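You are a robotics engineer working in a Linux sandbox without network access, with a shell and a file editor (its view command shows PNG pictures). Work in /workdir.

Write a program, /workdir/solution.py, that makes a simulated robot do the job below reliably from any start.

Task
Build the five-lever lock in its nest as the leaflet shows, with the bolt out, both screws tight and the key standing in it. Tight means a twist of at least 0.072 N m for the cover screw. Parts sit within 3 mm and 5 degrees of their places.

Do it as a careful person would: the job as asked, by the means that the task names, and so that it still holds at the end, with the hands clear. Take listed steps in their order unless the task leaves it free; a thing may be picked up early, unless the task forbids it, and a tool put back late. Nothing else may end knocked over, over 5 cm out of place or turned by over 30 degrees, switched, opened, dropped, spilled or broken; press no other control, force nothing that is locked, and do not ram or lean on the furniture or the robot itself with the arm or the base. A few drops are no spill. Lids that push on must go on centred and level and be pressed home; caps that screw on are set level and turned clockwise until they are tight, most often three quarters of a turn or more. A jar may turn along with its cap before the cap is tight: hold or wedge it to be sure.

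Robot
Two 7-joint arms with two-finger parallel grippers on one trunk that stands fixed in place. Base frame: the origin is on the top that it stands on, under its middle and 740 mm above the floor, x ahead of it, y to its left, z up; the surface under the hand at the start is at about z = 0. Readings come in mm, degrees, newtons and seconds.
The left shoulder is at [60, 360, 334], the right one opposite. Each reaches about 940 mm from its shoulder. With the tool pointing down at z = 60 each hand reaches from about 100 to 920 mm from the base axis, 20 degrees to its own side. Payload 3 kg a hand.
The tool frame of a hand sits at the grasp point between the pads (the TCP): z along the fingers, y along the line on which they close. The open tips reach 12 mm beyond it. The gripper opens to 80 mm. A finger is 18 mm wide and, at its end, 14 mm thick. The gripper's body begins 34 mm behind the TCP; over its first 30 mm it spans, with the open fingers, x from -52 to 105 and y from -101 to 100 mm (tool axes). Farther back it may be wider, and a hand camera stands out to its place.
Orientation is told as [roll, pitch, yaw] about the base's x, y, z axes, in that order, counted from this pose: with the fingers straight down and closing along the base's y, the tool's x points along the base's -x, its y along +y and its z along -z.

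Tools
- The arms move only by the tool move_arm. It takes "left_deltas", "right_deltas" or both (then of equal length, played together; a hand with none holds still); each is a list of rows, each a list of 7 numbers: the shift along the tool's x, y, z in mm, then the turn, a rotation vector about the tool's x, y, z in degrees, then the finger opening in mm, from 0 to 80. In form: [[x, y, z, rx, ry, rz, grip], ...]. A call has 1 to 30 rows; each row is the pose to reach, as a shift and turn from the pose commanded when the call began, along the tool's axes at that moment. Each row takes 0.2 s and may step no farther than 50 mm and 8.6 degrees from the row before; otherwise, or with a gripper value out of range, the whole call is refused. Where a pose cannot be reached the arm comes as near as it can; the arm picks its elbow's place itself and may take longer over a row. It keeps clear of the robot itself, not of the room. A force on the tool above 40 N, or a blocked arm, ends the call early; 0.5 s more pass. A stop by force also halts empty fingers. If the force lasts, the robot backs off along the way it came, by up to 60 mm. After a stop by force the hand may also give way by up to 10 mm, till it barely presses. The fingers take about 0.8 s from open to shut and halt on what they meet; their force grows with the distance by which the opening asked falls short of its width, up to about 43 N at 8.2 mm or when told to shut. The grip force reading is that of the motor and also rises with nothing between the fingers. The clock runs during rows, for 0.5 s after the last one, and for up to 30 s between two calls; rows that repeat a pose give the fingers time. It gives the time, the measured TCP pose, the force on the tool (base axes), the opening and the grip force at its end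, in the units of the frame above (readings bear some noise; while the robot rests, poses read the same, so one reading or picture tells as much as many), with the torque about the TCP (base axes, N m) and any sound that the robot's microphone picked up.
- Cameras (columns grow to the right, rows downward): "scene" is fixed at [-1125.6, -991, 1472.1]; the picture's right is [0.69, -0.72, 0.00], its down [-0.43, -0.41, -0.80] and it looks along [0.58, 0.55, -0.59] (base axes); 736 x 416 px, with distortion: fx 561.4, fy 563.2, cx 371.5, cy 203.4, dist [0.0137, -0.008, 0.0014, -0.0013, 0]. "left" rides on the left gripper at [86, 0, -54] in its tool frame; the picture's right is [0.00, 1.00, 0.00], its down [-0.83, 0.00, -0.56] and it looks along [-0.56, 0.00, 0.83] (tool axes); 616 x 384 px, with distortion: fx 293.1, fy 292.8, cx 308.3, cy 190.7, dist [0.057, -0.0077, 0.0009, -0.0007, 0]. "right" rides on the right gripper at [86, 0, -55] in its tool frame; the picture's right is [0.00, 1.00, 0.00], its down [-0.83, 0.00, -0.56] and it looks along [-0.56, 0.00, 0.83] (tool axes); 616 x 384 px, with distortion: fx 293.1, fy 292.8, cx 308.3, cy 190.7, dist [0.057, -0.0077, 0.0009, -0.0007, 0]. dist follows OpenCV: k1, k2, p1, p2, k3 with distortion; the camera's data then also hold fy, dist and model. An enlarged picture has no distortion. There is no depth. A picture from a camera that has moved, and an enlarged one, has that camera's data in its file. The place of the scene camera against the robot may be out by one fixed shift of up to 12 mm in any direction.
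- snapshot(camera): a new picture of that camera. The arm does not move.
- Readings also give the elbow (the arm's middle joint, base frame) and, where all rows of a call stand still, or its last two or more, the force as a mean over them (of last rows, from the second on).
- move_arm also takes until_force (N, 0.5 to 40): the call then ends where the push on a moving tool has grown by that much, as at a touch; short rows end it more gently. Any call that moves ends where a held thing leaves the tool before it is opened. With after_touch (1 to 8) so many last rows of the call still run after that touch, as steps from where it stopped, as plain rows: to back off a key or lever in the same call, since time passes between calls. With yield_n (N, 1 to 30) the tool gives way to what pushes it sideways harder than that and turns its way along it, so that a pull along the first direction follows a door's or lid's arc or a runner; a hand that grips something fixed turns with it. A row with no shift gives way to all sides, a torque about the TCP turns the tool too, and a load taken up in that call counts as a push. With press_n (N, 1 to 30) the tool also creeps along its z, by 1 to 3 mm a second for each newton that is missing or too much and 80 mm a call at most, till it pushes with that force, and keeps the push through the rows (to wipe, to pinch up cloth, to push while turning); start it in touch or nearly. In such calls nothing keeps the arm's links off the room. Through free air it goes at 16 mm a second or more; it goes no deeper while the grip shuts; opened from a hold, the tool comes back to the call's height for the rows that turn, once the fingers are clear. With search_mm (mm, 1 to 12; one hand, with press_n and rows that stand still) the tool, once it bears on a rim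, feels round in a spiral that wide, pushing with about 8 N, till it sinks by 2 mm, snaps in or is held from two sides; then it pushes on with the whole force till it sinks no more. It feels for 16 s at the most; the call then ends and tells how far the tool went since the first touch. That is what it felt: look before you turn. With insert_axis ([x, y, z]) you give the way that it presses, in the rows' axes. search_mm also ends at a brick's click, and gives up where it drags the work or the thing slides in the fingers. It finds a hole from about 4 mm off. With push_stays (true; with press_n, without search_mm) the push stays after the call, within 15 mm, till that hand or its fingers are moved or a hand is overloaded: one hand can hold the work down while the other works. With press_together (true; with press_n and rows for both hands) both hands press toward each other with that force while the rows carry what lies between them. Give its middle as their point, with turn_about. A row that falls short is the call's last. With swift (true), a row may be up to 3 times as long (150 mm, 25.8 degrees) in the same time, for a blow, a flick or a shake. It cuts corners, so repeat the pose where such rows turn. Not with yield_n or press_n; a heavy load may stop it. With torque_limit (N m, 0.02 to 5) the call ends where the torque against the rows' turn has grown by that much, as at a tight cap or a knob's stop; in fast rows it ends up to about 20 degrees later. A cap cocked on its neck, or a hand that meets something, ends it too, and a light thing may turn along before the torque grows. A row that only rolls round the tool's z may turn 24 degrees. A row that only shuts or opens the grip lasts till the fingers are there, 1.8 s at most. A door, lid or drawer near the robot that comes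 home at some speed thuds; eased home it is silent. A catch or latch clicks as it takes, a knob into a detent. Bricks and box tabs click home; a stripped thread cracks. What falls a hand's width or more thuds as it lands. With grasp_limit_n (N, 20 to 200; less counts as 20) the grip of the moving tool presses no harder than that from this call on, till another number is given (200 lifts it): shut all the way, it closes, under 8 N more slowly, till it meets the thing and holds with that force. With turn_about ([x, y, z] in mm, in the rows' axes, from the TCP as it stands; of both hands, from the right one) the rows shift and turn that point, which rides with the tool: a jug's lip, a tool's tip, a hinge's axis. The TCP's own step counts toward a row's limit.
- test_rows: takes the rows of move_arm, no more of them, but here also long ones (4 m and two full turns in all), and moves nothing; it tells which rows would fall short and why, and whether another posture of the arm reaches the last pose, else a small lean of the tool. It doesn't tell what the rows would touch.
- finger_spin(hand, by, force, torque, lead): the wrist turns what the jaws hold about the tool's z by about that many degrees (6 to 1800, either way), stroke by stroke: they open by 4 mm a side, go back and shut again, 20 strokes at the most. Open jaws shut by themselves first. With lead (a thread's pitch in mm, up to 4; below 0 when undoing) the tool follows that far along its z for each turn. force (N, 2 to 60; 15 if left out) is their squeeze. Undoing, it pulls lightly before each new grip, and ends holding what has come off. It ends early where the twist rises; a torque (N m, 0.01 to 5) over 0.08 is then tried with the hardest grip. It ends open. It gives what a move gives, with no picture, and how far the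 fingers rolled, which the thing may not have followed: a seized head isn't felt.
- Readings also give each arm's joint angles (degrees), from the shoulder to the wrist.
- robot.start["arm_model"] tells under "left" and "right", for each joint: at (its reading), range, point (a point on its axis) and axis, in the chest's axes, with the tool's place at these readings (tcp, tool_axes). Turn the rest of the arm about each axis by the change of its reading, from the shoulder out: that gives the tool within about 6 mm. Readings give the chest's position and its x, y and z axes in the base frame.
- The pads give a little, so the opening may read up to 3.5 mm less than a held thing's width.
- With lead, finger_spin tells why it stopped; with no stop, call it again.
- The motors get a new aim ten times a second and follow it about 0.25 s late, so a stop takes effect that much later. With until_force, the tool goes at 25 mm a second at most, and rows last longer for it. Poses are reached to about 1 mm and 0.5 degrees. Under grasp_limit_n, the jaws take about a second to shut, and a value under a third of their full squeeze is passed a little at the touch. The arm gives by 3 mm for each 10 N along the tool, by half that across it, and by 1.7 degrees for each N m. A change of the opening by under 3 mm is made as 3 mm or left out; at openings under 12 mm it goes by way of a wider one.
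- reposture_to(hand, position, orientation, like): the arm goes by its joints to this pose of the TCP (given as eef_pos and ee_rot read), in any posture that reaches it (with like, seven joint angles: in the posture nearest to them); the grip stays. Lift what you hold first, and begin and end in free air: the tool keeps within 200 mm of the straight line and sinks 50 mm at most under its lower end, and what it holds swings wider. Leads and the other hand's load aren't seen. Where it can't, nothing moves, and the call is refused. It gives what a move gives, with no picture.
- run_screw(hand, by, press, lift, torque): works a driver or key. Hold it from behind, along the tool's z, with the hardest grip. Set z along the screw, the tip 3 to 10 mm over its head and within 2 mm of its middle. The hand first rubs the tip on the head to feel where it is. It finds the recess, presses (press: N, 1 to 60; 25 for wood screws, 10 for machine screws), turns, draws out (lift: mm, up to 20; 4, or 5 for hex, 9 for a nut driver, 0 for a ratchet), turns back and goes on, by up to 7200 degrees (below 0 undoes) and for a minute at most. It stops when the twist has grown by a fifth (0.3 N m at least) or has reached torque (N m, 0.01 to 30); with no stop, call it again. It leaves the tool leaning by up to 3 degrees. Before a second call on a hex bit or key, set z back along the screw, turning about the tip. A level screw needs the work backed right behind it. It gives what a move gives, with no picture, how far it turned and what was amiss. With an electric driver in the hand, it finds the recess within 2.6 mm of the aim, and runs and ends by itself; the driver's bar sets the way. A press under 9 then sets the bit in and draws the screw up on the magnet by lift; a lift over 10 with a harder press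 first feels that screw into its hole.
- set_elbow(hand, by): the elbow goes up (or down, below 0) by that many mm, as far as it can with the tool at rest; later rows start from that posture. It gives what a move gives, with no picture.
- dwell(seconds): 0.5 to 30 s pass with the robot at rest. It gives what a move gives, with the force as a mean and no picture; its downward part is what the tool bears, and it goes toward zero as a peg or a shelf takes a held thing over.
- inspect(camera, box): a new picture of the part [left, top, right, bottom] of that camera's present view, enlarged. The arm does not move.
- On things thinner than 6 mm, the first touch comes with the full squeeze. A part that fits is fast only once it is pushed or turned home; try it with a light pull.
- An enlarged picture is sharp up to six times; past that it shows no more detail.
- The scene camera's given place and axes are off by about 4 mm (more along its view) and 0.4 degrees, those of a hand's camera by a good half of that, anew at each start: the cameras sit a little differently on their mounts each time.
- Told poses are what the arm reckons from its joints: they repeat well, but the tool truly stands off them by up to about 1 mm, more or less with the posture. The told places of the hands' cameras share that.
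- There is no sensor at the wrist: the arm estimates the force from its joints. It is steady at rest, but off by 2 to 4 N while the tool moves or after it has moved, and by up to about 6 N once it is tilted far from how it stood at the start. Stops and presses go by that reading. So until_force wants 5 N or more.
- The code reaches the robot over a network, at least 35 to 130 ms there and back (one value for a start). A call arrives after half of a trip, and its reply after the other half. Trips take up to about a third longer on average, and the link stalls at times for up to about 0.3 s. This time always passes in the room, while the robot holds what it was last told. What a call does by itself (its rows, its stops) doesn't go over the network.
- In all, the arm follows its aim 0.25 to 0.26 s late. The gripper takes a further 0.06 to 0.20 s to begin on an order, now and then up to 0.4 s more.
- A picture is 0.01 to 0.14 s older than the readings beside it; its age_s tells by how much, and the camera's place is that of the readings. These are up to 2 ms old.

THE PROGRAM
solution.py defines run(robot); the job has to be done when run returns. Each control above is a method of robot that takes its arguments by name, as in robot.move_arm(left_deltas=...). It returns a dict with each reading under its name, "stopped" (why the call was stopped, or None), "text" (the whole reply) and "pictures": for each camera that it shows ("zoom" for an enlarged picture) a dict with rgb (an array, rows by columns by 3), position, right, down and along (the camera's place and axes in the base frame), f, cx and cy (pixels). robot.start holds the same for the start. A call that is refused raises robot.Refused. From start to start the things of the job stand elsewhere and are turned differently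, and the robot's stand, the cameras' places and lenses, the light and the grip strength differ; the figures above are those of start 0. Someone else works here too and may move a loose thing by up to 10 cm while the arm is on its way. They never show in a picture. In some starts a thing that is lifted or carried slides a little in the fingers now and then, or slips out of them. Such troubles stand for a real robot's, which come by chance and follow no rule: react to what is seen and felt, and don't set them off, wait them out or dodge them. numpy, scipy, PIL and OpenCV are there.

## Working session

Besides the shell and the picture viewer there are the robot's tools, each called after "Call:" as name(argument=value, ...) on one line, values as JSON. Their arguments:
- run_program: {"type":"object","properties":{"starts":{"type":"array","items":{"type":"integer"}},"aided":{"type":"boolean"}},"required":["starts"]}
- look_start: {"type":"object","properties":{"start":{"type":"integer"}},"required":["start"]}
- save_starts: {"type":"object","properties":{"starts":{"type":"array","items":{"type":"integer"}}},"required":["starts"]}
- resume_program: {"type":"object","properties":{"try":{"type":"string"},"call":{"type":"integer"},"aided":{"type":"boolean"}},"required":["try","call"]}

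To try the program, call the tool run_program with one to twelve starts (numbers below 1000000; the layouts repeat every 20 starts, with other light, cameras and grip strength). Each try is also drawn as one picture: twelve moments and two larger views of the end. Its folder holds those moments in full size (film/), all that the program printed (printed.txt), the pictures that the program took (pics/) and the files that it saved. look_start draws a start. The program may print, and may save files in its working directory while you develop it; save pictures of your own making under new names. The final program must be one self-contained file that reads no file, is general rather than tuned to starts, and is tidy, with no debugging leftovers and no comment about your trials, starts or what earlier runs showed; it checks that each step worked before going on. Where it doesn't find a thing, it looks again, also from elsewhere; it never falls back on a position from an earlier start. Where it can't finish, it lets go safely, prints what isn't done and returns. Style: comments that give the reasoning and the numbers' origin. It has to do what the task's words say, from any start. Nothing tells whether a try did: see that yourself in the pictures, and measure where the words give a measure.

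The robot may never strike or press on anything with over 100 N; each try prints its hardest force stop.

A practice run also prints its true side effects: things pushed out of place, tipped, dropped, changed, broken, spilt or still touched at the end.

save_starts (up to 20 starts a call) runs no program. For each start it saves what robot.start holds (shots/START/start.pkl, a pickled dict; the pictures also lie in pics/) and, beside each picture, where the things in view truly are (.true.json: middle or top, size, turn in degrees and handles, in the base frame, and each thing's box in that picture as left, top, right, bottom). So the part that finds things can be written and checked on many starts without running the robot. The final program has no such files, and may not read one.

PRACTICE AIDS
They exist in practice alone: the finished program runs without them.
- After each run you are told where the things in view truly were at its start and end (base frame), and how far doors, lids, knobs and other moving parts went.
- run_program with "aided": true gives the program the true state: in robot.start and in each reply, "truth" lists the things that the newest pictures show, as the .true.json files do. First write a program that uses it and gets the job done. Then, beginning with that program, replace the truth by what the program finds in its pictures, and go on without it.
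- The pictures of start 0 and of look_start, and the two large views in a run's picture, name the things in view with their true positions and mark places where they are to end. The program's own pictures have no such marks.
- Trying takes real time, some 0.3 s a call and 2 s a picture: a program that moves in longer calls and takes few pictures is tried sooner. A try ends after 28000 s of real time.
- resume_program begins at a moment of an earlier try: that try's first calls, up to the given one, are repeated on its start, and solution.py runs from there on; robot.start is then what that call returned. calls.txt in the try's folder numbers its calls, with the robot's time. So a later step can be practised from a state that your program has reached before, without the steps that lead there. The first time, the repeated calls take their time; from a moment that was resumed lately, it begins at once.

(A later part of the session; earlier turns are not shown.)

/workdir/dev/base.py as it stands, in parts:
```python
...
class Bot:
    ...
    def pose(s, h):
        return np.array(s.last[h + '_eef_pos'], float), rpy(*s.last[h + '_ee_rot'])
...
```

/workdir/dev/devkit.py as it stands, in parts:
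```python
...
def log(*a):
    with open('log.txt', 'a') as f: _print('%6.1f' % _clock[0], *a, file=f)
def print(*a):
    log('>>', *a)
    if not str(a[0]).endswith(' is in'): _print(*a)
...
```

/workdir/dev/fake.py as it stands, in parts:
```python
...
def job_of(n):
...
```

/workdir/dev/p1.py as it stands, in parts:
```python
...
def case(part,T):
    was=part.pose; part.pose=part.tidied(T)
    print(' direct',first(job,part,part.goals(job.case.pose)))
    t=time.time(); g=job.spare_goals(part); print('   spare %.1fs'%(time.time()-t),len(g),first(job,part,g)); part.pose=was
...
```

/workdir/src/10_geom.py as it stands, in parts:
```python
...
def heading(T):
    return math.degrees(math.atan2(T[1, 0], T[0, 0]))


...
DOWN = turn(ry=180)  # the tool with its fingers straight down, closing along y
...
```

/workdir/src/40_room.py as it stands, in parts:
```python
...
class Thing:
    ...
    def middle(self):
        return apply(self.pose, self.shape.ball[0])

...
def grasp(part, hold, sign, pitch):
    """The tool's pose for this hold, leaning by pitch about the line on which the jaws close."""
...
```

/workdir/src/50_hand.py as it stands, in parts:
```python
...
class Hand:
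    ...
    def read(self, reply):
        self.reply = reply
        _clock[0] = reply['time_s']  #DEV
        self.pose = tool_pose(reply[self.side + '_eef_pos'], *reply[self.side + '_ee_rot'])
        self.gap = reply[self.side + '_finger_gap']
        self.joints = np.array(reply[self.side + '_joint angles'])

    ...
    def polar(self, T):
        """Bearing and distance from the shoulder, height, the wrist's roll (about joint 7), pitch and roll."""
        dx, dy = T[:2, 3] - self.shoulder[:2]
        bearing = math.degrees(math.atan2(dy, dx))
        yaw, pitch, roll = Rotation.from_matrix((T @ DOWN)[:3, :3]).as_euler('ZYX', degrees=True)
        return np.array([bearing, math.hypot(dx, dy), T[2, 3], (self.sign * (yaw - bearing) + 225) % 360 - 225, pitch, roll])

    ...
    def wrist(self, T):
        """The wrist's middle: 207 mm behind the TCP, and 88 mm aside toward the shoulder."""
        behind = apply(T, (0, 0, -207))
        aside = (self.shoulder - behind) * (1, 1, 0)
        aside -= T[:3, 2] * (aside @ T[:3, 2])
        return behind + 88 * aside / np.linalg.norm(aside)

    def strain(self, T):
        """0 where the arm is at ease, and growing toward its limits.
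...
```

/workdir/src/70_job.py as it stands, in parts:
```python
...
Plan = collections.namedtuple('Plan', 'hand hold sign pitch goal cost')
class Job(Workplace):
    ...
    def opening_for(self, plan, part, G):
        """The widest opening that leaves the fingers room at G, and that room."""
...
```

Call:
run_program(starts=[100,101,103,106,109,110])

```text
start 100: the program ran to its end; ended at 1718 s after 1144 calls; force stops 0; side effects: none; picture: runs/046_start100/film.png
truly, at the start (base frame, mm): deadbolt middle [79.0, -112.0, 9.0], turned 110.0 degrees; red-dot lever middle [260.0, 298.0, 13.0], turned 2.0 degrees; green-dot lever middle [260.0, 467.0, 13.0], turned -3.0 degrees; white-dot lever middle [260.0, 241.0, 13.0], turned 1.0 degrees; blue-dot lever middle [260.0, 413.0, 13.0], turned -1.0 degrees; black-dot lever middle [260.0, 354.0, 13.0], turned 3.0 degrees; keyhole curtain middle [261.0, -14.0, 9.0], turned -76.0 degrees; lock cover middle [215.0, -94.0, 7.0], turned -11.0 degrees; lever key middle [216.0, -273.0, 41.0], turned -90.0 degrees; leaflet middle [476.0, 389.0, 133.0], turned -94.0 degrees; yellow screwdriver middle [362.0, -107.0, 15.0], turned -83.0 degrees; stock carton middle [600.0, -340.0, 45.0], turned -95.0 degrees
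truly, at the end (base frame, mm): deadbolt middle [265.0, 113.0, 20.0], turned -90.0 degrees; lock cover middle [253.0, 97.0, 37.0], turned -90.0 degrees; lever key middle [218.0, 98.0, 73.0], turned 90.0 degrees; cover screw middle [284.0, 51.0, 28.0], turned -94.0 degrees; stock carton middle [600.0, -340.0, 45.0], turned -95.0 degrees; yellow screwdriver middle [362.0, -107.0, 15.0], turned -83.0 degrees; leaflet middle [476.0, 389.0, 133.0], turned -94.0 degrees; lock case middle [253.0, 98.0, 20.0], turned -90.0 degrees
truly, parts that move: white box inner wall turns from 90 (shut) to 0 (open) degrees: -0 at the start, -0 to -0 on the way, -0 at the end
the screw 2 does not go into its place
the screw 2 does not go into its place
the screw 2 does not go into its place
the screw 2 does not go into its place
the key does not look seated
the key is not where it was
the key does not look seated
the key is not where it was
the key is not where it was
the key is not where it was
the key is not where it was
the key is not where it was
the key is not where it was
the key was not found
the key could not be put in
not done: key

start 101: the program ran to its end; ended at 913 s after 458 calls; force stops 0; side effects: none; picture: runs/046_start101/film.png
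truly, at the start (base frame, mm): deadbolt middle [372.0, -292.0, 9.0], turned -58.0 degrees; red-dot lever middle [310.0, 298.0, 13.0], turned 2.0 degrees; green-dot lever middle [310.0, 467.0, 13.0], turned -3.0 degrees; white-dot lever middle [310.0, 241.0, 13.0], turned 1.0 degrees; blue-dot lever middle [310.0, 413.0, 13.0], turned -1.0 degrees; black-dot lever middle [310.0, 354.0, 13.0], turned 3.0 degrees; keyhole curtain middle [164.0, 197.0, 9.0], turned 74.0 degrees; lock cover middle [57.0, -175.0, 7.0], turned 55.0 degrees; lever key middle [266.0, -273.0, 41.0], turned -90.0 degrees; cover screw middle [235.0, -58.0, 3.0], turned -148.0 degrees; cover screw middle [377.0, -99.0, 4.0], turned -43.0 degrees; leaflet middle [552.0, 240.0, 133.0], turned -91.0 degrees; yellow screwdriver middle [446.0, -92.0, 15.0], turned -91.0 degrees; stock carton middle [650.0, -340.0, 45.0], turned -95.0 degrees; lock case middle [303.0, 98.0, 20.0], turned -90.0 degrees
truly, at the end (base frame, mm): deadbolt middle [315.0, 113.0, 20.0], turned -90.0 degrees; lock cover middle [303.0, 98.0, 37.0], turned -90.0 degrees; lever key middle [266.0, -273.0, 41.0], turned -90.0 degrees; cover screw middle [235.0, -58.0, 3.0], turned -148.0 degrees; leaflet middle [552.0, 240.0, 133.0], turned -91.0 degrees; lock case middle [303.0, 98.0, 20.0], turned -90.0 degrees; yellow screwdriver middle [446.0, -92.0, 15.0], turned -91.0 degrees; brass padlock middle [303.0, -618.0, 9.0], turned -82.0 degrees; key packet middle [413.0, -625.0, 9.0], turned -96.0 degrees; white box inner wall middle [353.0, -766.0, 2.0], turned to -0.0 degrees (shut 90.0, open 0.0); white box wall top middle [353.0, -795.0, 2.0], turned to -0.0 degrees (shut 90.0, open 0.0)
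truly, parts that move: white box inner wall turns from 90 (shut) to 0 (open) degrees: -0 at the start, -0 to -0 on the way, -0 at the end; white box wall top turns from 90 (shut) to 0 (open) degrees: -0 at the start, -0 to -0 on the way, -0 at the end
the screw 2 needs another grasp
no hand can grasp the screw 2
no hand can grasp the screw 2
the screw 2 is not where it was
the fingers met something above the screw 2
no hand can grasp the screw 2
the screw 2 is not where it was
the screw 2 is not where it was
the screw 2 is not where it was
the screw 2 is not where it was
the screw 2 is not where it was
no hand can grasp the screw 2
the screw 2 could not be put in
not done: screw 2, key

start 103: the program ran to its end; ended at 701 s after 454 calls; force stops 0; side effects: none; picture: runs/046_start103/film.png
truly, at the start (base frame, mm): deadbolt middle [381.0, -195.0, 9.0], turned -128.0 degrees; red-dot lever middle [310.0, 298.0, 13.0], turned 2.0 degrees; green-dot lever middle [310.0, 467.0, 13.0], turned -3.0 degrees; white-dot lever middle [310.0, 241.0, 13.0], turned 1.0 degrees; blue-dot lever middle [310.0, 413.0, 13.0], turned -1.0 degrees; black-dot lever middle [310.0, 354.0, 13.0], turned 3.0 degrees; keyhole curtain middle [323.0, -31.0, 9.0], turned -118.0 degrees; lock cover middle [172.0, -69.0, 7.0], turned -131.0 degrees; lever key middle [266.0, -273.0, 41.0], turned -90.0 degrees; leaflet middle [537.0, 337.0, 133.0], turned -87.0 degrees; yellow screwdriver middle [577.0, -5.0, 15.0], turned -90.0 degrees; stock carton middle [650.0, -340.0, 45.0], turned -95.0 degrees; lock case middle [303.0, 98.0, 20.0], turned -90.0 degrees
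truly, at the end (base frame, mm): deadbolt middle [316.0, 113.0, 20.0], turned -90.0 degrees; lock cover middle [303.0, 98.0, 37.0], turned -90.0 degrees; lever key middle [284.0, 97.0, 49.0], turned -90.0 degrees; lock case middle [303.0, 98.0, 20.0], turned -90.0 degrees; yellow screwdriver middle [577.0, -5.0, 15.0], turned -90.0 degrees; leaflet middle [537.0, 337.0, 133.0], turned -87.0 degrees; brass padlock middle [303.0, -618.0, 9.0], turned -82.0 degrees; key packet middle [413.0, -625.0, 9.0], turned -96.0 degrees; white box inner wall middle [353.0, -766.0, 2.0], turned to -0.0 degrees (shut 90.0, open 0.0); steel stool middle [200.0, 150.0, -415.0], turned 110.0 degrees; white box wall top middle [353.0, -795.0, 2.0], turned to -0.0 degrees (shut 90.0, open 0.0)
truly, parts that move: white box inner wall turns from 90 (shut) to 0 (open) degrees: -0 at the start, -0 to -0 on the way, -0 at the end; white box wall top turns from 90 (shut) to 0 (open) degrees: -0 at the start, -0 to -0 on the way, -0 at the end
the screw 1 slipped out of the fingers
the bolt does not look seated
not done: bolt

start 106: the program ran to its end; ended at 503 s after 284 calls; force stops 0; side effects: none; picture: runs/046_start106/film.png
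truly, at the start (base frame, mm): deadbolt middle [421.0, 88.0, 9.0], turned -145.0 degrees; red-dot lever middle [310.0, 248.0, 13.0], turned 2.0 degrees; green-dot lever middle [310.0, 417.0, 13.0], turned -3.0 degrees; white-dot lever middle [310.0, 191.0, 13.0], turned 1.0 degrees; blue-dot lever middle [310.0, 363.0, 13.0], turned -1.0 degrees; black-dot lever middle [310.0, 304.0, 13.0], turned 3.0 degrees; keyhole curtain middle [148.0, -11.0, 9.0], turned 159.0 degrees; lock cover middle [289.0, -139.0, 7.0], turned -173.0 degrees; lever key middle [266.0, -323.0, 41.0], turned -90.0 degrees; cover screw middle [319.0, -108.0, 6.0], turned -167.0 degrees; cover screw middle [211.0, -201.0, 3.0], turned -49.0 degrees; leaflet middle [606.0, 210.0, 133.0], turned -85.0 degrees; yellow screwdriver middle [466.0, -147.0, 15.0], turned -93.0 degrees; stock carton middle [650.0, -390.0, 45.0], turned -95.0 degrees
truly, at the end (base frame, mm): deadbolt middle [315.0, 62.0, 20.0], turned -90.0 degrees; white-dot lever middle [320.0, 37.0, 19.0], turned -87.0 degrees; black-dot lever middle [320.0, 37.0, 24.0], turned -88.0 degrees; keyhole curtain middle [282.0, 47.0, 20.0], turned -90.0 degrees; lock cover middle [289.0, -139.0, 7.0], turned -173.0 degrees; lever key middle [266.0, -323.0, 41.0], turned -90.0 degrees; cover screw middle [319.0, -108.0, 6.0], turned -167.0 degrees; cover screw middle [211.0, -201.0, 3.0], turned -49.0 degrees; lock case middle [303.0, 48.0, 20.0], turned -90.0 degrees; yellow screwdriver middle [466.0, -147.0, 15.0], turned -93.0 degrees; leaflet middle [606.0, 210.0, 133.0], turned -85.0 degrees; brass padlock middle [303.0, -668.0, 9.0], turned -82.0 degrees; key packet middle [413.0, -675.0, 9.0], turned -96.0 degrees
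no hand can grasp the screw 1
no hand can grasp the screw 1
the screw 1 needs another grasp
no hand can grasp the screw 1
no hand can grasp the screw 1
no hand can grasp the screw 1
no hand can grasp the screw 1
no hand can grasp the screw 1
no hand can grasp the screw 1
no hand can grasp the screw 1
no hand can grasp the screw 1
no hand can grasp the screw 1
the cover could not be put in
not done: cover, screw 1, screw 2, key

start 109: the program ran to its end; ended at 666 s after 343 calls; force stops 0; side effects: none; picture: runs/046_start109/film.png
truly, at the start (base frame, mm): deadbolt middle [59.0, -202.0, 9.0], turned -178.0 degrees; red-dot lever middle [310.0, 348.0, 13.0], turned 2.0 degrees; green-dot lever middle [310.0, 517.0, 13.0], turned -3.0 degrees; white-dot lever middle [310.0, 291.0, 13.0], turned 1.0 degrees; blue-dot lever middle [310.0, 463.0, 13.0], turned -1.0 degrees; black-dot lever middle [310.0, 404.0, 13.0], turned 3.0 degrees; keyhole curtain middle [415.0, 72.0, 9.0], turned -64.0 degrees; lock cover middle [130.0, 31.0, 7.0], turned 139.0 degrees; lever key middle [266.0, -223.0, 41.0], turned -90.0 degrees; leaflet middle [581.0, 359.0, 133.0], turned -90.0 degrees; stock carton middle [650.0, -290.0, 45.0], turned -95.0 degrees; yellow screwdriver middle [515.0, 3.0, 15.0], turned -77.0 degrees
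truly, at the end (base frame, mm): deadbolt middle [315.0, 163.0, 20.0], turned -90.0 degrees; lock cover middle [304.0, 148.0, 37.0], turned -90.0 degrees; lever key middle [266.0, -223.0, 41.0], turned -90.0 degrees; cover screw middle [385.0, 71.0, 3.0], turned 17.0 degrees; lock case middle [303.0, 148.0, 20.0], turned -90.0 degrees; yellow screwdriver middle [515.0, 3.0, 15.0], turned -77.0 degrees; leaflet middle [581.0, 359.0, 133.0], turned -90.0 degrees; white box inner wall middle [353.0, -716.0, 2.0], turned to -0.0 degrees (shut 90.0, open 0.0); brass padlock middle [303.0, -568.0, 9.0], turned -82.0 degrees; white box wall top middle [353.0, -745.0, 2.0], turned to -0.0 degrees (shut 90.0, open 0.0); white box front wall middle [353.0, -775.0, 2.0], turned to -0.0 degrees (shut 90.0, open 0.0); white box right front ear middle [240.0, -776.0, 2.0], turned to -0.0 degrees (shut 90.0, open 0.0); key packet middle [413.0, -575.0, 9.0], turned -96.0 degrees
truly, parts that move: white box inner wall turns from 90 (shut) to 0 (open) degrees: -0 at the start, -0 to -0 on the way, -0 at the end; white box wall top turns from 90 (shut) to 0 (open) degrees: -0 at the start, -0 to -0 on the way, -0 at the end; white box front wall turns from 90 (shut) to 0 (open) degrees: -0 at the start, -0 to -0 on the way, -0 at the end; white box right front ear turns from 90 (shut) to 0 (open) degrees: -0 at the start, -0 to -0 on the way, -0 at the end
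the bolt does not look seated
no hand can grasp the screw 1
no hand can grasp the screw 1
no hand can grasp the screw 1
no hand can grasp the screw 1
no hand can grasp the screw 1
no hand can grasp the screw 1
no hand can grasp the screw 1
no hand can grasp the screw 1
no hand can grasp the screw 1
no hand can grasp the screw 1
no hand can grasp the screw 1
no hand can grasp the screw 1
the screw 1 could not be put in
not done: screw 1, screw 2, key

start 110: the program ran to its end; ended at 331 s after 308 calls; force stops 0; side effects: none; picture: runs/046_start110/film.png
truly, at the start (base frame, mm): deadbolt middle [75.0, -178.0, 9.0], turned 107.0 degrees; red-dot lever middle [310.0, 198.0, 13.0], turned 2.0 degrees; green-dot lever middle [310.0, 367.0, 13.0], turned -3.0 degrees; white-dot lever middle [314.0, 140.0, 13.0], turned 4.0 degrees; blue-dot lever middle [310.0, 313.0, 13.0], turned -1.0 degrees; black-dot lever middle [316.0, 254.0, 13.0], turned 2.0 degrees; keyhole curtain middle [164.0, 49.0, 9.0], turned -102.0 degrees; lock cover middle [346.0, -204.0, 7.0], turned -86.0 degrees; lever key middle [266.0, -373.0, 41.0], turned -90.0 degrees; cover screw middle [401.0, -328.0, 4.0], turned 162.0 degrees; cover screw middle [160.0, -195.0, 4.0], turned -129.0 degrees; leaflet middle [533.0, 289.0, 133.0], turned -85.0 degrees; stock carton middle [650.0, -440.0, 45.0], turned -95.0 degrees; yellow screwdriver middle [470.0, -127.0, 15.0], turned -114.0 degrees
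truly, at the end (base frame, mm): deadbolt middle [75.0, -178.0, 9.0], turned 107.0 degrees; red-dot lever middle [310.0, 198.0, 13.0], turned 2.0 degrees; green-dot lever middle [310.0, 367.0, 13.0], turned -3.0 degrees; white-dot lever middle [314.0, 140.0, 13.0], turned 4.0 degrees; blue-dot lever middle [310.0, 313.0, 13.0], turned -1.0 degrees; black-dot lever middle [316.0, 254.0, 13.0], turned 2.0 degrees; keyhole curtain middle [164.0, 49.0, 9.0], turned -102.0 degrees; lock cover middle [346.0, -204.0, 7.0], turned -86.0 degrees; lever key middle [266.0, -373.0, 41.0], turned -90.0 degrees; cover screw middle [401.0, -328.0, 4.0], turned 162.0 degrees; cover screw middle [160.0, -195.0, 4.0], turned -129.0 degrees; brass padlock middle [303.0, -718.0, 9.0], turned -82.0 degrees; key packet middle [413.0, -725.0, 9.0], turned -96.0 degrees; leaflet middle [533.0, 289.0, 133.0], turned -85.0 degrees
no hand can grasp the bolt
the left arm was stopped on its way
the left arm was stopped on its way
the left arm was stopped on its way
no hand can grasp the bolt
the left arm was stopped on its way
no hand can grasp the bolt
the left arm was stopped on its way
no hand can grasp the bolt
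no hand can grasp the bolt
no hand can grasp the bolt
no hand can grasp the bolt
the bolt could not be put in
not done: bolt, red lever, green lever, white lever, blue lever, black lever, curtain, cover, screw 1, screw 2, key
```

```bash
cd /workdir; cat > dev/l.sh <<'E'
#!/bin/bash
# l.sh run from to [width]
awk -v a=${2:-0} -v b=${3:-1e9} '$1>=a && $1<=b' /workdir/runs/$1/log.txt | grep -v -E "settle|cpu |  stroke" | sed -e 's/  */ /g; s/\[ /[/g; s/ \]/]/g' -e "s/'head pan, tilt: \[[-0-9., ]*\]',\?//; s/ \[\]$//" -e 's/stopped in row \([0-9]*\) ([a-z]* hand): the force on the tool changed.*/TOUCH row \1/; s/; another posture of the arm reaches the last pose/;AP/; s/ (1 is at the shoulder)//; s/[a-z]* hand would fall short://; s/the arm would meet/meets/; s/ and [0-9.]* degrees//; s/; no clear posture.*//; s/ score [0-9.]*$//; s/ slid q.*//' | cut -c1-${4:-190}
E
dev/l.sh 046_start110 10 140 170 | head -70
```

```text
 10.2 calibrate right [-1.57 2.52 1.44 -0.03 0.01 0.09] q 1.00
 10.2 survey leaflet [532.5 288.27 3.09 -0.08 1.4 4.51] merit 1.56 q 1.00
 10.2 survey carton [651.72 -442.75 -3.83 0.25 -0.48 -95.16] merit 1.47 q 0.85
 10.2 survey nest [303.35 -1.44 1.19 -0.18 0.24 -90.63] merit 1.25 q 0.57
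 10.2 001_case q 0.88 [302.53 -1.76 0.61 0.11 0.01 -90.03]
 10.2 survey rack [307.66 252.89 0.63 -0.15 -0.42 -90.04] merit 1.36 q 0.79
 10.2 survey red lever [332.34 192.71 13.72 0.07 0.04 2.07] merit 1.50 q 0.89
 10.2 survey green lever [332.49 361.61 13.62 0.22 0.04 -2.92] merit 1.44 q 0.83
 10.2 survey white lever [336.22 135.96 14.31 0.03 0.04 3.46] merit 1.49 q 0.87
 10.2 survey blue lever [332.45 305.39 13.69 0.17 0.07 -0.81] merit 1.44 q 0.83
 10.2 survey black lever [338.28 250.13 13.46 0.1 0.05 2.09] merit 1.44 q 0.83
 10.2 survey cover [345.62 -203.78 1.39 0.22 0.06 -86.5] merit 1.65 q 0.97
 10.2 survey key block [262.39 -346.58 -2.32 0.06 -0.4 89.67] merit 1.14 q 0.67
 10.2 002_key q 0.22 [265.06 -315.2 0.8 -0.63 -0.63 85.08]
 10.2 003_key q 0.89 [266.13 -373.82 0.73 1.46 -1.52 -90.01]
 10.2 survey screwdriver [427.47 -220.19 6.63 -49.31 76.46 52.02] merit 1.10 q 0.73
 10.2 survey bolt [71.73 -177.58 -3.81 -0.18 -0.37 106.46] merit 1.36 q 0.77
 10.2 survey curtain [165.3 48.79 -0.21 0.05 0.08 -102.87] merit 1.14 q 0.66
 10.2 spots 0.15(20,50) 0.31(162,-191) 0.25(406,-328)
 10.2 004_screw_1 q 0.73 [162.41 -191.92 4.47 -34.52 71.43 43.38]
 10.2 005_screw_2 q 0.31 [25.52 48.18 4.53 -86.56 37.25 108.82]
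 10.2 006_screw_2 q 0.72 [404.1 -328.9 4.57 12.17 76.35 -15.31]
 10.2 ===== bolt t 10.2
 10.2 plan bolt left hold (-39.35, 0, 12) pitch 46 yaw 17 -> 180 lean 46 cost 5.9 room 2.6 4.5 
 35.5 limber right 0.5 [10. -18. 7. 126. 11. 105. 16.] [-10. -20. 25. 126. 15. 106. 10.] 
 39.8 test left  row 9, 10, 11, 12, 13 (row 9: meets the robot's body; short by 21.0 mm;AP)
 39.8 test left  row 9, 10 (row 9: meets the robot's body; short by 21.0 mm
 39.8 plan bolt right hold (-39.35, 0, 12) pitch 46 yaw 17 -> 180 lean 46 cost 6.1 room 2.6 4.5 
 44.0 test right  row 12, 13, 14 (row 12: meets the robot's body; short by 22.0 mm;AP)
 44.0 test right  row 12, 13 (row 12: meets the robot's body; short by 22.0 mm
 44.0 plan bolt left hold (-53.5, 0, 12) pitch -10 yaw -74 -> 0 lean 10 cost 5.2 room 5.7 8.0 [219.95 -120. 0. 0. 0. 180.]
 44.0 test left  row 10, 12, 13, 14, 15, 16, 17, 18, 19, 20 (row 10: meets the other arm; short by 10.0 mm;AP)
 44.0 test left  row 10, 12, 13 (row 10: meets the other arm; short by 10.0 mm
 44.0 plan bolt left hold (-53.5, 0, 12) pitch -20 yaw -74 -> 0 lean 20 cost 5.8 room 7.6 8.0 [219.95 -120. 0. 0. 0. 180.]
 44.0 test left  row 12, 13, 14, 15, 16, 17, 18, 19, 20 (row 12: meets the robot's body; short by 13.0 mm;AP)
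 44.0 test left  row 12, 13 (row 12: meets the robot's body; short by 13.0 mm
 44.0 plan bolt left hold (-39.35, 0, 12) pitch 46 yaw 17 -> -150 lean 46 cost 6.8 room 2.6 5.4 [220.03 -120.04 0. 0. 0. -60.]
 44.0 test left  row 12, 13, 14, 15, 16, 17, 18, 19, 20, 21, 22, 23, 24, 25, 26 (row 12: meets the robot's body; short by 21.0 mm;AP)
 44.0 test left  row 12, 13 (row 12: meets the robot's body; short by 21.0 mm
 44.0 plan bolt right hold (-39.35, 0, 12) pitch 46 yaw 17 -> 30 lean 46 cost 6.9 room 2.6 8.0 [219.97 -119.96 0. 0. 0. 120.]
 44.0 test right  row 12, 13, 14 (row 12: meets the robot's body; short by 22.0 mm;AP)
 44.0 test right  row 12, 13 (row 12: meets the robot's body; short by 22.0 mm
 44.0 plan bolt left hold (-53.5, 0, 12) pitch -10 yaw -74 -> -30 lean 10 cost 5.8 room 5.7 8.0 [219.96 -119.97 0. 0. 0. 150.]
 44.0 test left  row 10, 12, 13, 14, 15, 16, 17, 18 (row 10: meets the other arm; short by 10.0 mm;AP)
 44.0 test left  row 10, 12, 13 (row 10: meets the other arm; short by 10.0 mm
 44.0 plan bolt left hold (-53.5, 0, 12) pitch -20 yaw -74 -> -30 lean 20 cost 6.4 room 7.6 8.0 [219.96 -119.97 0. 0. 0. 150.]
 44.0 test left  row 12, 13, 14 (row 12: meets the robot's body; short by 13.0 mm;AP)
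 44.0 test left  row 12, 13 (row 12: meets the robot's body; short by 13.0 mm
 44.0 plan bolt left hold (-39.35, 0, 12) pitch 46 yaw 17 -> -60 lean 46 cost 7.4 room 2.6 8.0 [220.04 -119.97 0. 0. 0. 30.]
 44.0 test left  row 12, 13, 14, 15, 16, 17, 18, 19, 20 (row 12: meets the robot's body; short by 21.0 mm;AP)
 44.0 test left  row 12, 13 (row 12: meets the robot's body; short by 21.0 mm
 44.0 plan bolt right hold (-39.35, 0, 12) pitch 46 yaw 17 -> 30 lean 46 cost 7.6 room 2.6 8.0 [219.97 -119.96 0. 0. 0. 120.]
 44.0 test right  row 12, 13, 14 (row 12: meets the robot's body; short by 22.0 mm;AP)
 44.0 test right  row 12, 13 (row 12: meets the robot's body; short by 22.0 mm
 44.0 >> no hand can grasp the bolt
 44.0 test left  row 9, 10, 11 (row 9: meets the other arm; short by 11.0 mm;AP)
 72.2 ! left [138.3 -137.2 244.4] miss [79.61 25.82 24.12] F [0.4, 0.2, -0.3] gap 80.0 0.0 q [40 1 40 131 3 52 38] ['left hand out of reach, approached as far as the arm 
 72.2 >> the left arm was stopped on its way
 72.2 test left  row 2, 3, 4, 5, 6 (row 2: meets the other arm; short by 26.0 mm;AP)
 73.6 ! left [137.5 -137.4 244.4] miss [78.81 25.62 24.12] F [1.0, -0.7, -1.1] gap 80.0 0.1 q [40 1 40 131 3 52 38] ['left hand out of reach, approached as far as the arm
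 73.6 >> the left arm was stopped on its way
 73.6 test left  row 2, 3, 4, 5, 6 (row 2: meets the other arm; short by 25.0 mm;AP)
 75.9 ! left [137.5 -137.3 244.3] miss [78.81 25.72 24.02] F [0.9, -0.6, -1.2] gap 80.0 0.1 q [40 1 40 131 3 52 38] ['left hand out of reach, approached as far as the arm
 75.9 >> the left arm was stopped on its way
 75.9 test left  row 2, 3, 4, 5, 6 (row 2: meets the other arm; short by 25.0 mm;AP)
 78.2 010_bolt q 0.78 [74.85 -178. 0.53 -1.12 0.17 106.53]
 78.2 011_bolt q 0.85 [75.1 -178.4 0.02 0.75 -0.35 106.76]
 82.3 012_bolt_stereo q 0.84 [74.81 -178.23 0.81 0.44 -0.26 106.65] flat
 82.3 plan bolt left hold (-39.35, 0, 12) pitch 46 yaw 17 -> 180 lean 46 cost 5.2 room 5.0 4.8 
 82.3 test left  row 7, 8, 9, 10, 11, 14 (row 7: meets the robot's body; short by 18.0 mm;AP)
```

```bash
cd /workdir && cat dev/fake.py; cat dev/p1.py; sed -n 1,40p dev/lib.py; ls shots
```

```text
exec(open('/workdir/dev/lib.py').read())
class Fake:
    Refused=KeyError
    def __init__(s,n): s.start=loadp(f'/workdir/shots/{n}/start.pkl')
def job_of(n):
    job=Job(Fake(n)); job.done=[]; job.failures=collections.Counter(); screws=list(job.screws)
    for t in truth_of(n):
        c,a,name=np.array(t['centre'],float),t['yaw'],t['name']
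        T=frame((c[0],c[1],0))@turn(rz=a)
        if name=='lock case':
            job.case.pose=job.nest.pose=T; job.rack.pose=shift(3,255)@T; job.block.pose=shift(-40,-345)@T
        elif name=='deadbolt': job.bolt.pose=T
        elif name.endswith('dot lever'): next(l for l in job.levers if l.colour==name.split('-')[0]).pose=T@shift(22.5,-5.5,12)
        elif 'curtain' in name: job.curtain.pose=T@shift(0,1.95)
        elif name=='lock cover': job.cover.pose=T
        elif name=='lever key': job.key.pose=T@shift(0,0,3)
        elif name=='cover screw' and screws:
            s=screws.pop(0); s.pose=frame((c[0],c[1],c[2]-4))@turn(rz=a+180)@shift(3.5)@s.rests[0]
        elif name=='leaflet': job.leaflet.pose=T@turn(rz=90)
        elif name=='stock carton': job.carton.pose=T
        elif 'screwdriver' in name: job.driver.pose=T@turn(rz=180)@shift(-102)@job.driver.rests[0]
    return job
exec(open('dev/fake.py').read())
def first(job,part,goals):
    t=time.time()
    for plan,G,P in job.plans(part,goals):
        return '%s %s hold %s pitch %d yaw %d->%d lean %d cost %.1f goal %s (%.1fs)'%(part.name,plan.hand.side,plan.hold.point,plan.pitch,heading(G@DOWN),heading(P@DOWN),lean(P@DOWN),plan.cost,to_six(plan.goal),time.time()-t)
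    return '%s NONE (%.1fs)'%(part.name,time.time()-t)
job=job_of(2)
def case(part,T):
    was=part.pose; part.pose=part.tidied(T)
    print(' direct',first(job,part,part.goals(job.case.pose)))
    t=time.time(); g=job.spare_goals(part); print('   spare %.1fs'%(time.time()-t),len(g),first(job,part,g)); part.pose=was
for yaw in (0,70,200):
    S=shift(430,-230)@turn(rz=yaw); print('yaw',yaw)
    case(job.levers[0],S); case(job.levers[0],S@job.levers[0].rests[1])
    case(job.curtain,S@job.curtain.rests[1]); case(job.curtain,S@job.curtain.rests[3])
    case(job.bolt,S@job.bolt.rests[1]); case(job.screws[0],S@job.screws[0].rests[1]); case(job.screws[0],S@job.screws[0].rests[0]); case(job.key,S@job.key.rests[1])
import sys,glob,pickle,os,time,json
for f in sorted(glob.glob('/workdir/src/[1-7]*.py')): exec(compile(open(f).read(),f,'exec'))
_clock=[0]
def log(*a): print(*a)
def keep(*a): pass
def keep_all(*a): pass
def show(*a): pass
def mishap(h,p,o): return p,o
import types
SHAPES={k:v for k,v in [*globals().items(),*LEVERS.items()] if isinstance(v,Shape)}
def loadp(f): return pickle.load(open(f,'rb'))
def overlay(view, items, S=2):
    im=cv2.resize(view.rgb[...,::-1],None,fx=S,fy=S,interpolation=cv2.INTER_CUBIC)
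    for it in items:
        shape,T=it[:2]; col=it[2] if len(it)>2 else (0,255,0)
        k=view.visible(shape,T, it[3] if len(it)>3 else ())
        for u,v in view.project(apply(T,shape.points[k])):
            cv2.circle(im,(int(round(((u+.5)*S-.5)*16)),int(round(((v+.5)*S-.5)*16))),14,col,-1,cv2.LINE_AA,4)
    return im
def stack(ims, cols, out):
    h=max(i.shape[0] for i in ims); w=max(i.shape[1] for i in ims); rows=(len(ims)+cols-1)//cols
    W=np.zeros((rows*h,cols*w,3),np.uint8)
    for k,i in enumerate(ims): W[k//cols*h:k//cols*h+i.shape[0],k%cols*w:k%cols*w+i.shape[1]]=i
    cv2.imwrite(out,W)
np.set_printoptions(precision=2,suppress=True,linewidth=160)

def loadv(f):
    d=loadp(f); p=d['pic']
    if 'png' in p: p['rgb']=cv2.imdecode(p['png'],1)
    v=View(p,d['eye'],types.SimpleNamespace(gap=d['gap']),d['tool']); v.poses=d['poses']; v.scr=[(SHAPES[n],T) for n,T in d.get('screens',[]) if n]
    return v
def truth_of(s):
    out={}
    for f in sorted(glob.glob(f'/workdir/shots/{s%20}/pics/*.true.json')):
        tr=json.load(open(f)); tr=tr if isinstance(tr,list) else tr.get('things',tr)
        for t in tr: out[(t['name'],tuple(t['centre']))]=t
    return list(out.values())

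def pano(tiles, full):
    """offline stand-in for Hand.panorama"""
0
1
10
11
12
13
14
15
16
17
18
19
2
3
4
5
6
7
8
9
```

```bash
cd /workdir && export OPENBLAS_NUM_THREADS=1 && cat > dev/p2.py <<'E'
exec(open('dev/fake.py').read())
job=job_of(10); part=job.bolt
for hi,hold in enumerate(part.holds):
  for sign in (1,-1):
    for pitch in sorted(part.pitches):
        G=grasp(part,hold,sign,pitch); out=[]
        for hand in job.hands:
            plan=Plan(hand,hold,sign,pitch,None,None)
            out.append('%s strain %4.1f room %5.1f twist %4d'%(hand.side,hand.strain(G),job.opening_for(plan,part,G)[1],hand.polar(G)[3]))
        print(hi,sign,'pitch %3d yaw %4d'%(pitch,heading(G@DOWN)),*out,hand.wrist(G).round())
print(job.left.arm.limits, job.left.arm.points.round(), job.left.arm.at)
for n in range(20):
    j=job_of(n); print(n,int(j.case.pose[1,3]),' '.join('%s(%d,%d,%d)'%(p.name[:3],*p.middle()[:2],heading(p.pose)) for p in (j.bolt,j.curtain,j.cover,*j.screws) if p.pose is not None))
E
python3 dev/p2.py
```

```text
0 1 pitch -30 yaw   16 left strain  2.0 room -54.3 twist  104 right strain  inf room -79.1 twist   63 [  28. -323.  211.]
0 1 pitch -20 yaw   16 left strain  2.0 room -48.7 twist  104 right strain  inf room -81.3 twist   63 [  46. -320.  216.]
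0 1 pitch -10 yaw   16 left strain  2.0 room -37.7 twist  104 right strain  inf room -75.2 twist   62 [  58. -314.  220.]
0 1 pitch   0 yaw   16 left strain  2.0 room -24.9 twist  104 right strain  inf room -61.0 twist   62 [  71. -302.  226.]
0 1 pitch  10 yaw   16 left strain  2.0 room -18.5 twist  104 right strain  inf room -43.4 twist   62 [  90. -287.  233.]
0 1 pitch  20 yaw   16 left strain  2.0 room -11.6 twist  104 right strain  inf room -22.1 twist   62 [ 118. -271.  237.]
0 1 pitch  30 yaw   16 left strain  2.0 room  -4.6 twist  104 right strain  inf room  -4.6 twist   61 [ 149. -257.  234.]
0 1 pitch  40 yaw   16 left strain  2.0 room   2.1 twist  104 right strain  3.9 room   2.1 twist   61 [ 183. -245.  223.]
0 1 pitch  46 yaw   16 left strain  2.0 room   6.3 twist  104 right strain  2.5 room   6.3 twist   61 [ 203. -240.  213.]
0 -1 pitch -30 yaw -163 left strain  0.0 room  -4.6 twist  -75 right strain  inf room  -4.6 twist -118 [ 149. -257.  234.]
0 -1 pitch -20 yaw -163 left strain  0.0 room -11.6 twist  -75 right strain  inf room -22.1 twist -117 [ 118. -271.  237.]
0 -1 pitch -10 yaw -163 left strain  0.0 room -18.5 twist  -75 right strain  inf room -43.4 twist -117 [  90. -287.  233.]
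0 -1 pitch   0 yaw -163 left strain  0.0 room -24.9 twist  -75 right strain  inf room -61.0 twist -117 [  71. -302.  226.]
0 -1 pitch  10 yaw -163 left strain  0.0 room -37.7 twist  -75 right strain  inf room -75.2 twist -117 [  58. -314.  220.]
0 -1 pitch  20 yaw -163 left strain  0.0 room -48.7 twist  -75 right strain  inf room -81.3 twist -116 [  46. -320.  216.]
0 -1 pitch  30 yaw -163 left strain  0.0 room -54.3 twist  -75 right strain  inf room -79.1 twist -116 [  28. -323.  211.]
0 -1 pitch  40 yaw -163 left strain  0.0 room -57.6 twist  -75 right strain  inf room -65.9 twist -116 [   5. -326.  201.]
0 -1 pitch  46 yaw -163 left strain  0.0 room -57.7 twist  -75 right strain  inf room -57.7 twist -116 [ -11. -329.  191.]
1 1 pitch -30 yaw  107 left strain  0.0 room -55.7 twist -166 right strain  inf room -110.9 twist  -30 [  41. -365.  195.]
1 1 pitch -20 yaw  107 left strain  0.0 room -52.3 twist -166 right strain  inf room -117.3 twist  -30 [  53. -361.  200.]
1 1 pitch -10 yaw  107 left strain  0.0 room -32.5 twist -166 right strain  inf room -99.0 twist  -30 [  66. -344.  212.]
1 1 pitch   0 yaw  107 left strain  0.0 room -32.4 twist -165 right strain  inf room -73.1 twist  -30 [  71. -315.  226.]
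1 1 pitch  10 yaw  107 left strain  0.0 room -28.2 twist -165 right strain  inf room -43.6 twist  -30 [  69. -280.  238.]
1 1 pitch  20 yaw  107 left strain  0.0 room -19.8 twist -165 right strain  inf room -19.8 twist  -29 [  62. -243.  243.]
1 1 pitch  30 yaw  106 left strain  0.0 room  -7.7 twist -165 right strain  inf room  -7.7 twist  -29 [  53. -206.  242.]
1 1 pitch  40 yaw  107 left strain  0.0 room -13.2 twist -165 right strain  2.9 room  -1.3 twist  -29 [  42. -169.  233.]
1 1 pitch  46 yaw  107 left strain  0.0 room -14.6 twist -165 right strain  1.3 room -14.6 twist  -29 [  34. -148.  225.]
1 -1 pitch -30 yaw  -73 left strain  0.0 room  -5.0 twist   14 right strain  inf room   7.7 twist -209 [  53. -206.  242.]
1 -1 pitch -20 yaw  -73 left strain  0.0 room   7.7 twist   14 right strain  inf room  -7.0 twist -209 [  62. -243.  243.]
1 -1 pitch -10 yaw  -73 left strain  0.0 room   7.5 twist   14 right strain  inf room -43.6 twist -210 [  69. -280.  238.]
1 -1 pitch   0 yaw  -73 left strain  0.0 room  -3.1 twist   14 right strain  inf room -73.1 twist -210 [  71. -315.  226.]
1 -1 pitch  10 yaw  -73 left strain  0.0 room -30.6 twist   13 right strain  inf room -99.0 twist -210 [  66. -344.  212.]
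1 -1 pitch  20 yaw  -73 left strain  0.0 room -52.3 twist   13 right strain  inf room -117.3 twist -210 [  53. -361.  200.]
1 -1 pitch  30 yaw  -73 left strain  0.0 room -55.7 twist   13 right strain  inf room -110.9 twist -210 [  41. -365.  195.]
1 -1 pitch  40 yaw  -73 left strain  0.4 room -55.9 twist   13 right strain  inf room -109.5 twist -210 [  44. -370.  192.]
1 -1 pitch  46 yaw  -73 left strain  1.9 room -60.3 twist   13 right strain  inf room -102.7 twist -210 [  50. -378.  186.]
[[-164.  164.]
 [ -99.   99.]
 [-164.  164.]
 [   6.  174.]
 [-164.  164.]
 [ -33.  179.]
 [-209.  119.]] [[ 60. 360. 334.]
 [ 60. 360. 334.]
 [ 83. 358. 649.]
 [164. 349. 643.]
 [535. 306. 520.]
 [535. 306. 520.]
 [622. 295. 413.]] [  3.94   4.12   2.67 116.27  -0.2   59.6    6.79]
0 98 bol(79,-112,109) cur(261,-14,-76) cov(215,-94,-10)
1 98 bol(371,-291,-58) cur(164,197,74) cov(57,-175,55)
2 48 bol(372,-436,-34) cur(220,99,173) cov(297,-149,-40) scr(274,-399,-95) scr(379,-330,-98)
3 98 bol(382,-193,-128) cur(323,-31,-118) cov(172,-69,-131) scr(204,98,31) scr(291,-63,-18)
4 48 bol(143,-145,130) cur(242,-149,49) cov(415,-338,59)
5 -2 bol(126,-64,-125) cur(167,40,-86) cov(157,-224,116) scr(410,-23,124) scr(406,-221,52)
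6 48 bol(421,88,-145) cur(148,-11,159) cov(289,-139,-173)
7 148 bol(224,-329,-83) cur(430,46,-55) cov(167,-102,-93) scr(291,-11,122) scr(405,-88,-35)
8 98 bol(146,143,-97) cur(149,-211,133) cov(363,-160,-89)
9 148 bol(60,-201,-178) cur(415,72,-64) cov(130,31,139)
10 -2 bol(75,-178,107) cur(164,49,-102) cov(346,-204,-86)
11 48 bol(173,-182,173) cur(366,-167,-171) cov(439,-315,174)
12 98 bol(333,-145,158) cur(82,-143,-119) cov(373,-266,-106)
13 98 bol(256,-79,-105) cur(202,200,-86) cov(380,-62,-81)
14 48 bol(152,-236,119) cur(362,-413,-5) cov(386,-277,-92) scr(342,-220,18) scr(411,-210,-33)Traceback (most recent call last):
  File "/workdir/dev/p2.py", line 13, in <module>
    j=job_of(n); print(n,int(j.case.pose[1,3]),' '.join('%s(%d,%d,%d)'%(p.name[:3],*p.middle()[:2],heading(p.pose)) for p in (j.bolt,j.curtain,j.cover,*j.screws) if p.pose is not None))
                             ~~~~~~~~~~~^^^^^
TypeError: 'NoneType' object is not subscriptable
```

```bash
cd /workdir && dev/l.sh 046_start109 0 700 170 | grep -v survey | awk '$1<135 || $1>360' | cut -c1-170 | head -80
```

```text
 9.5 calibrate left [0.73 0.69 -3.37 -0.19 -0.06 0.13] q 0.99
 12.3 calibrate right [-2.07 1.49 0.87 -0.16 -0.11 0.08] q 0.98
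 12.3 001_case q 0.94 [303.05 147.09 0.49 0.09 -0.18 -90.12]
 12.3 002_key q 0.16 [265.51 -167.68 2.55 -2.07 1.77 93.21]
 12.3 003_key q 0.78 [265.01 -223.58 2.51 -0.34 -0.37 -90.2]
 12.3 spots 0.28(383,64) 0.30(305,-560) 0.29(420,-589) 0.29(309,-582) 0.28(424,-562) 0.28(272,-298) 0.27(406,-573) 0.23(323,-570) 0.22(397,-547)
 12.3 004_screw_1 q 0.70 [383.35 66.12 4.5 73.01 50.02 -91.79]
 12.3 005_screw_2 q 0.67 [271.77 -299. 4.52 92.37 30.59 -116.14]
 12.3 ===== bolt t 12.3
 12.3 plan bolt right hold (-39.35, 0, 12) pitch 40 yaw 92 -> 180 lean 40 cost 2.8 room 3.9 8.0 
 42.7 008_bolt q 0.83 [59.5 -201.97 -1.39 0.26 -0.75 -178.06]
 43.8 009_bolt_stereo q 0.80 [60.38 -201.93 -0.13 -0.22 -0.19 -178.03] flat
 49.9 grip short 0.1 off [0.16 0.7 -0.06] right [99. -198.6 21.4] miss [-0.69 -0.1 0.3] F [-0.7, 2.1, 1.6] gap 35.7 28.5 q [48 16 27 167 -26 42 10]
 62.2 011_case q 0.85 [303.94 149.03 0.73 0.22 0.07 -90.07] change [-1.95 0.88 0.24 -0.08 0.24 0.05]
 62.2 012_bolt_held q 0.88 [315.68 163.26 38.95 -0.17 0.66 -89.86] change [-0.04 -0.27 -0.04 0.2 -0.7 -0.17]
 67.5 ! right [313.5 202. 44.2] miss [-0.76 -0.83 12.4] F [1.7, -1.0, -1.4] gap 35.7 28.2 q [51 41 23 111 -83 52 -44] [ "TOUCH row 8
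 69.2 ! right [313.6 201.9 38.8] miss [0.1 -0.1 6.33] F [1.2, -1.0, -2.1] gap 35.7 27.5 q [51 42 23 111 -84 52 -44] [ "TOUCH row 5
 69.2 seat caught [-0.3 -1.04 5.33]
 86.7 ! right [313.6 195.8 31.8] miss [0. -6.1 -7.] F [-5.7, 4.8, 5.0] gap 35.7 27.8 q [52 42 22 111 -84 52 -43] ['the right tool went since the first touch: [-0.1, -6.4,
 86.7 felt right [313.6 195.8 31.8] miss [0. 0. 0.] F [-5.7, 4.8, 5.0] gap 35.7 27.8 q [52 42 22 111 -84 52 -43] ['the right tool went since the first touch: [-0.1, -6.4,
 86.7 seat off [-0.3 -7.14 -1.67]
 87.8 ! right [313.6 195.4 31.9] miss [-0.3 -7.54 -0.4] F [1.1, 0.2, 0.4] gap 35.7 28.3 q [52 42 22 111 -84 52 -43] [ "TOUCH row 2
 90.9 013_bolt q 0.52 [316.12 161.37 10.21 -2.66 5.44 -90.72]
 90.9 placed bolt off [2.52 0.19 -1.58 -5.24 1.58 -0.73]
 90.9 >> the bolt does not look seated
 102.4 015_bolt q 0.94 [315.62 156.58 11.66 0.52 0.62 -90.43]
 105.5 016_bolt_stereo q 0.38 [314.61 156.71 1.15 -0.36 2.93 -90.38] TILTED (flat 0.33)
 108.2 limber right 0.8 [44. 38. 17. 83. 11. 75. 54.] [39. 39. 24. 83. 7. 74. 57.] 
 120.5 018_bolt q 0.65 [313.2 154.02 4.76 -0.65 -1.07 -90.19]
 120.5 019_bolt q 0.75 [314.07 155.04 7.46 0.19 -0.91 -90.48]
 120.5 020_bolt q 0.34 [280.59 287.03 37.63 99.08 78.3 64.86]
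 120.5 021_bolt q 0.43 [341.77 319.87 42.62 -66.54 -56.43 80.89]
 126.2 022_bolt_stereo q 0.82 [314.43 155.65 9.13 0.31 -0.32 -90.54] flat
 126.2 023_case q 0.87 [302.4 147.71 0.53 -0.12 -0.11 -90.2] change [1.33 -1.53 -0.19 -0.1 -0.32 -0.13]
 126.2 plan bolt left hold (-39.35, 0, 12) pitch 20 yaw -1 -> 0 lean 20 cost 0.3 room 5.3 8.0 
 130.9 024_bolt q 0.94 [315.19 156.44 10.61 -0.4 0.11 -90.51]
 132.3 025_bolt_stereo q 0.91 [315.16 156.56 11.2 -0.19 0.03 -90.53] flat
 371.3 foretold [18. -4. 15. 175. 20. 18. 13.] [135. 29. -88. 170. 68. 40. -18.]
 371.3 069_case q 0.89 [302.97 147.43 0.45 -0.11 -0.14 -90.22] change [0.36 -0.14 -0.09 -0.1 -0.12 -0.08]
 374.2 070_cover_held q 0.93 [303.26 147.95 39.23 0.52 -0.2 -89.98] change [-0.25 0.03 0.2 -0.31 -0.38 -0.21]
 377.2 seat off [0.49 0.47 -0.01]
 380.3 071_cover q 0.96 [303.54 147.79 30.35 0.32 -0.5 -90.4]
 380.3 placed cover off [-0.28 0.58 -0.1 0.5 0.04 -0.19]
 380.3 >> the cover is in
 380.3 ===== screw 1 t 380.3
 380.3 >> no hand can grasp the screw 1
 393.1 awkward left 4.0 [156. 36. -103. 163. 58. 53. -1.]
 395.7 spots 0.18(383,66)
 395.7 073_screw_1 q 0.73 [383.23 66.72 3.34 74.67 48.24 -88.35]
 395.7 074_screw_1 q 0.66 [357.96 75.06 15.88 10.46 17.68 -57.34]
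 401.4 075_screw_1_stereo q 0.67 [383.22 66.66 2.12 72.8 50.17 -91.55] flat
 401.4 >> no hand can grasp the screw 1
 415.5 limber left 0.3 [105. 25. -83. 128. 33. 78. 1.] [29. 4. -3. 130. 12. 69. 20.] 
 417.3 spots 0.18(383,66)
 417.3 077_screw_1 q 0.73 [383.33 66.86 8.67 74.71 50.27 -92.32]
 417.3 078_screw_1 q 0.70 [358.46 74.43 16.02 1.88 0.17 -157.51]
 424.1 079_screw_1_stereo q 0.74 [383.42 66.69 3. 72.85 50.1 -91.64] flat
 424.1 >> no hand can grasp the screw 1
 442.3 spots 0.18(383,66)
 442.3 081_screw_1 q 0.73 [383.48 66.57 3.28 74.4 48.12 -88.52]
 442.3 082_screw_1 q 0.68 [358. 73.79 12.76 -6.81 2.71 -157.19]
 449.3 083_screw_1_stereo q 0.75 [383.45 66.62 4.37 73. 50.05 -91.73] flat
 449.3 >> no hand can grasp the screw 1
 466.0 spots 0.17(383,66)
 466.0 085_screw_1 q 0.73 [383.37 66.91 8.65 74.99 51.07 -92.6]
 466.0 086_screw_1 q 0.67 [358.42 74.51 16.01 0.97 0.23 -121.5]
 473.6 087_screw_1_stereo q 0.76 [383.4 66.85 4.58 73.4 49.73 -92.25] flat
 473.6 >> no hand can grasp the screw 1
 495.1 spots 0.18(383,66)
 495.1 089_screw_1 q 0.73 [383.32 66.74 3.19 74.46 47.94 -88.12]
 495.1 090_screw_1 q 0.69 [358.16 75.1 15.88 9.57 17.88 -56.96]
 502.7 091_screw_1_stereo q 0.75 [383.23 66.72 4.52 73. 49.95 -91.87] flat
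 502.7 >> no hand can grasp the screw 1
 524.9 spots 0.17(383,66)
 524.9 093_screw_1 q 0.72 [383.19 66.87 8.65 75.13 51.01 -92.51]
 524.9 094_screw_1 q 0.68 [358.18 73.74 13.54 -5.19 1.07 -157.44]
 532.2 095_screw_1_stereo q 0.75 [383.27 66.57 3.21 73.14 49.85 -92.02] flat
 532.2 >> no hand can grasp the screw 1
 552.0 spots 0.16(383,66)
 552.0 097_screw_1 q 0.72 [383.24 66.78 8.65 74.79 51.09 -92.14]
```

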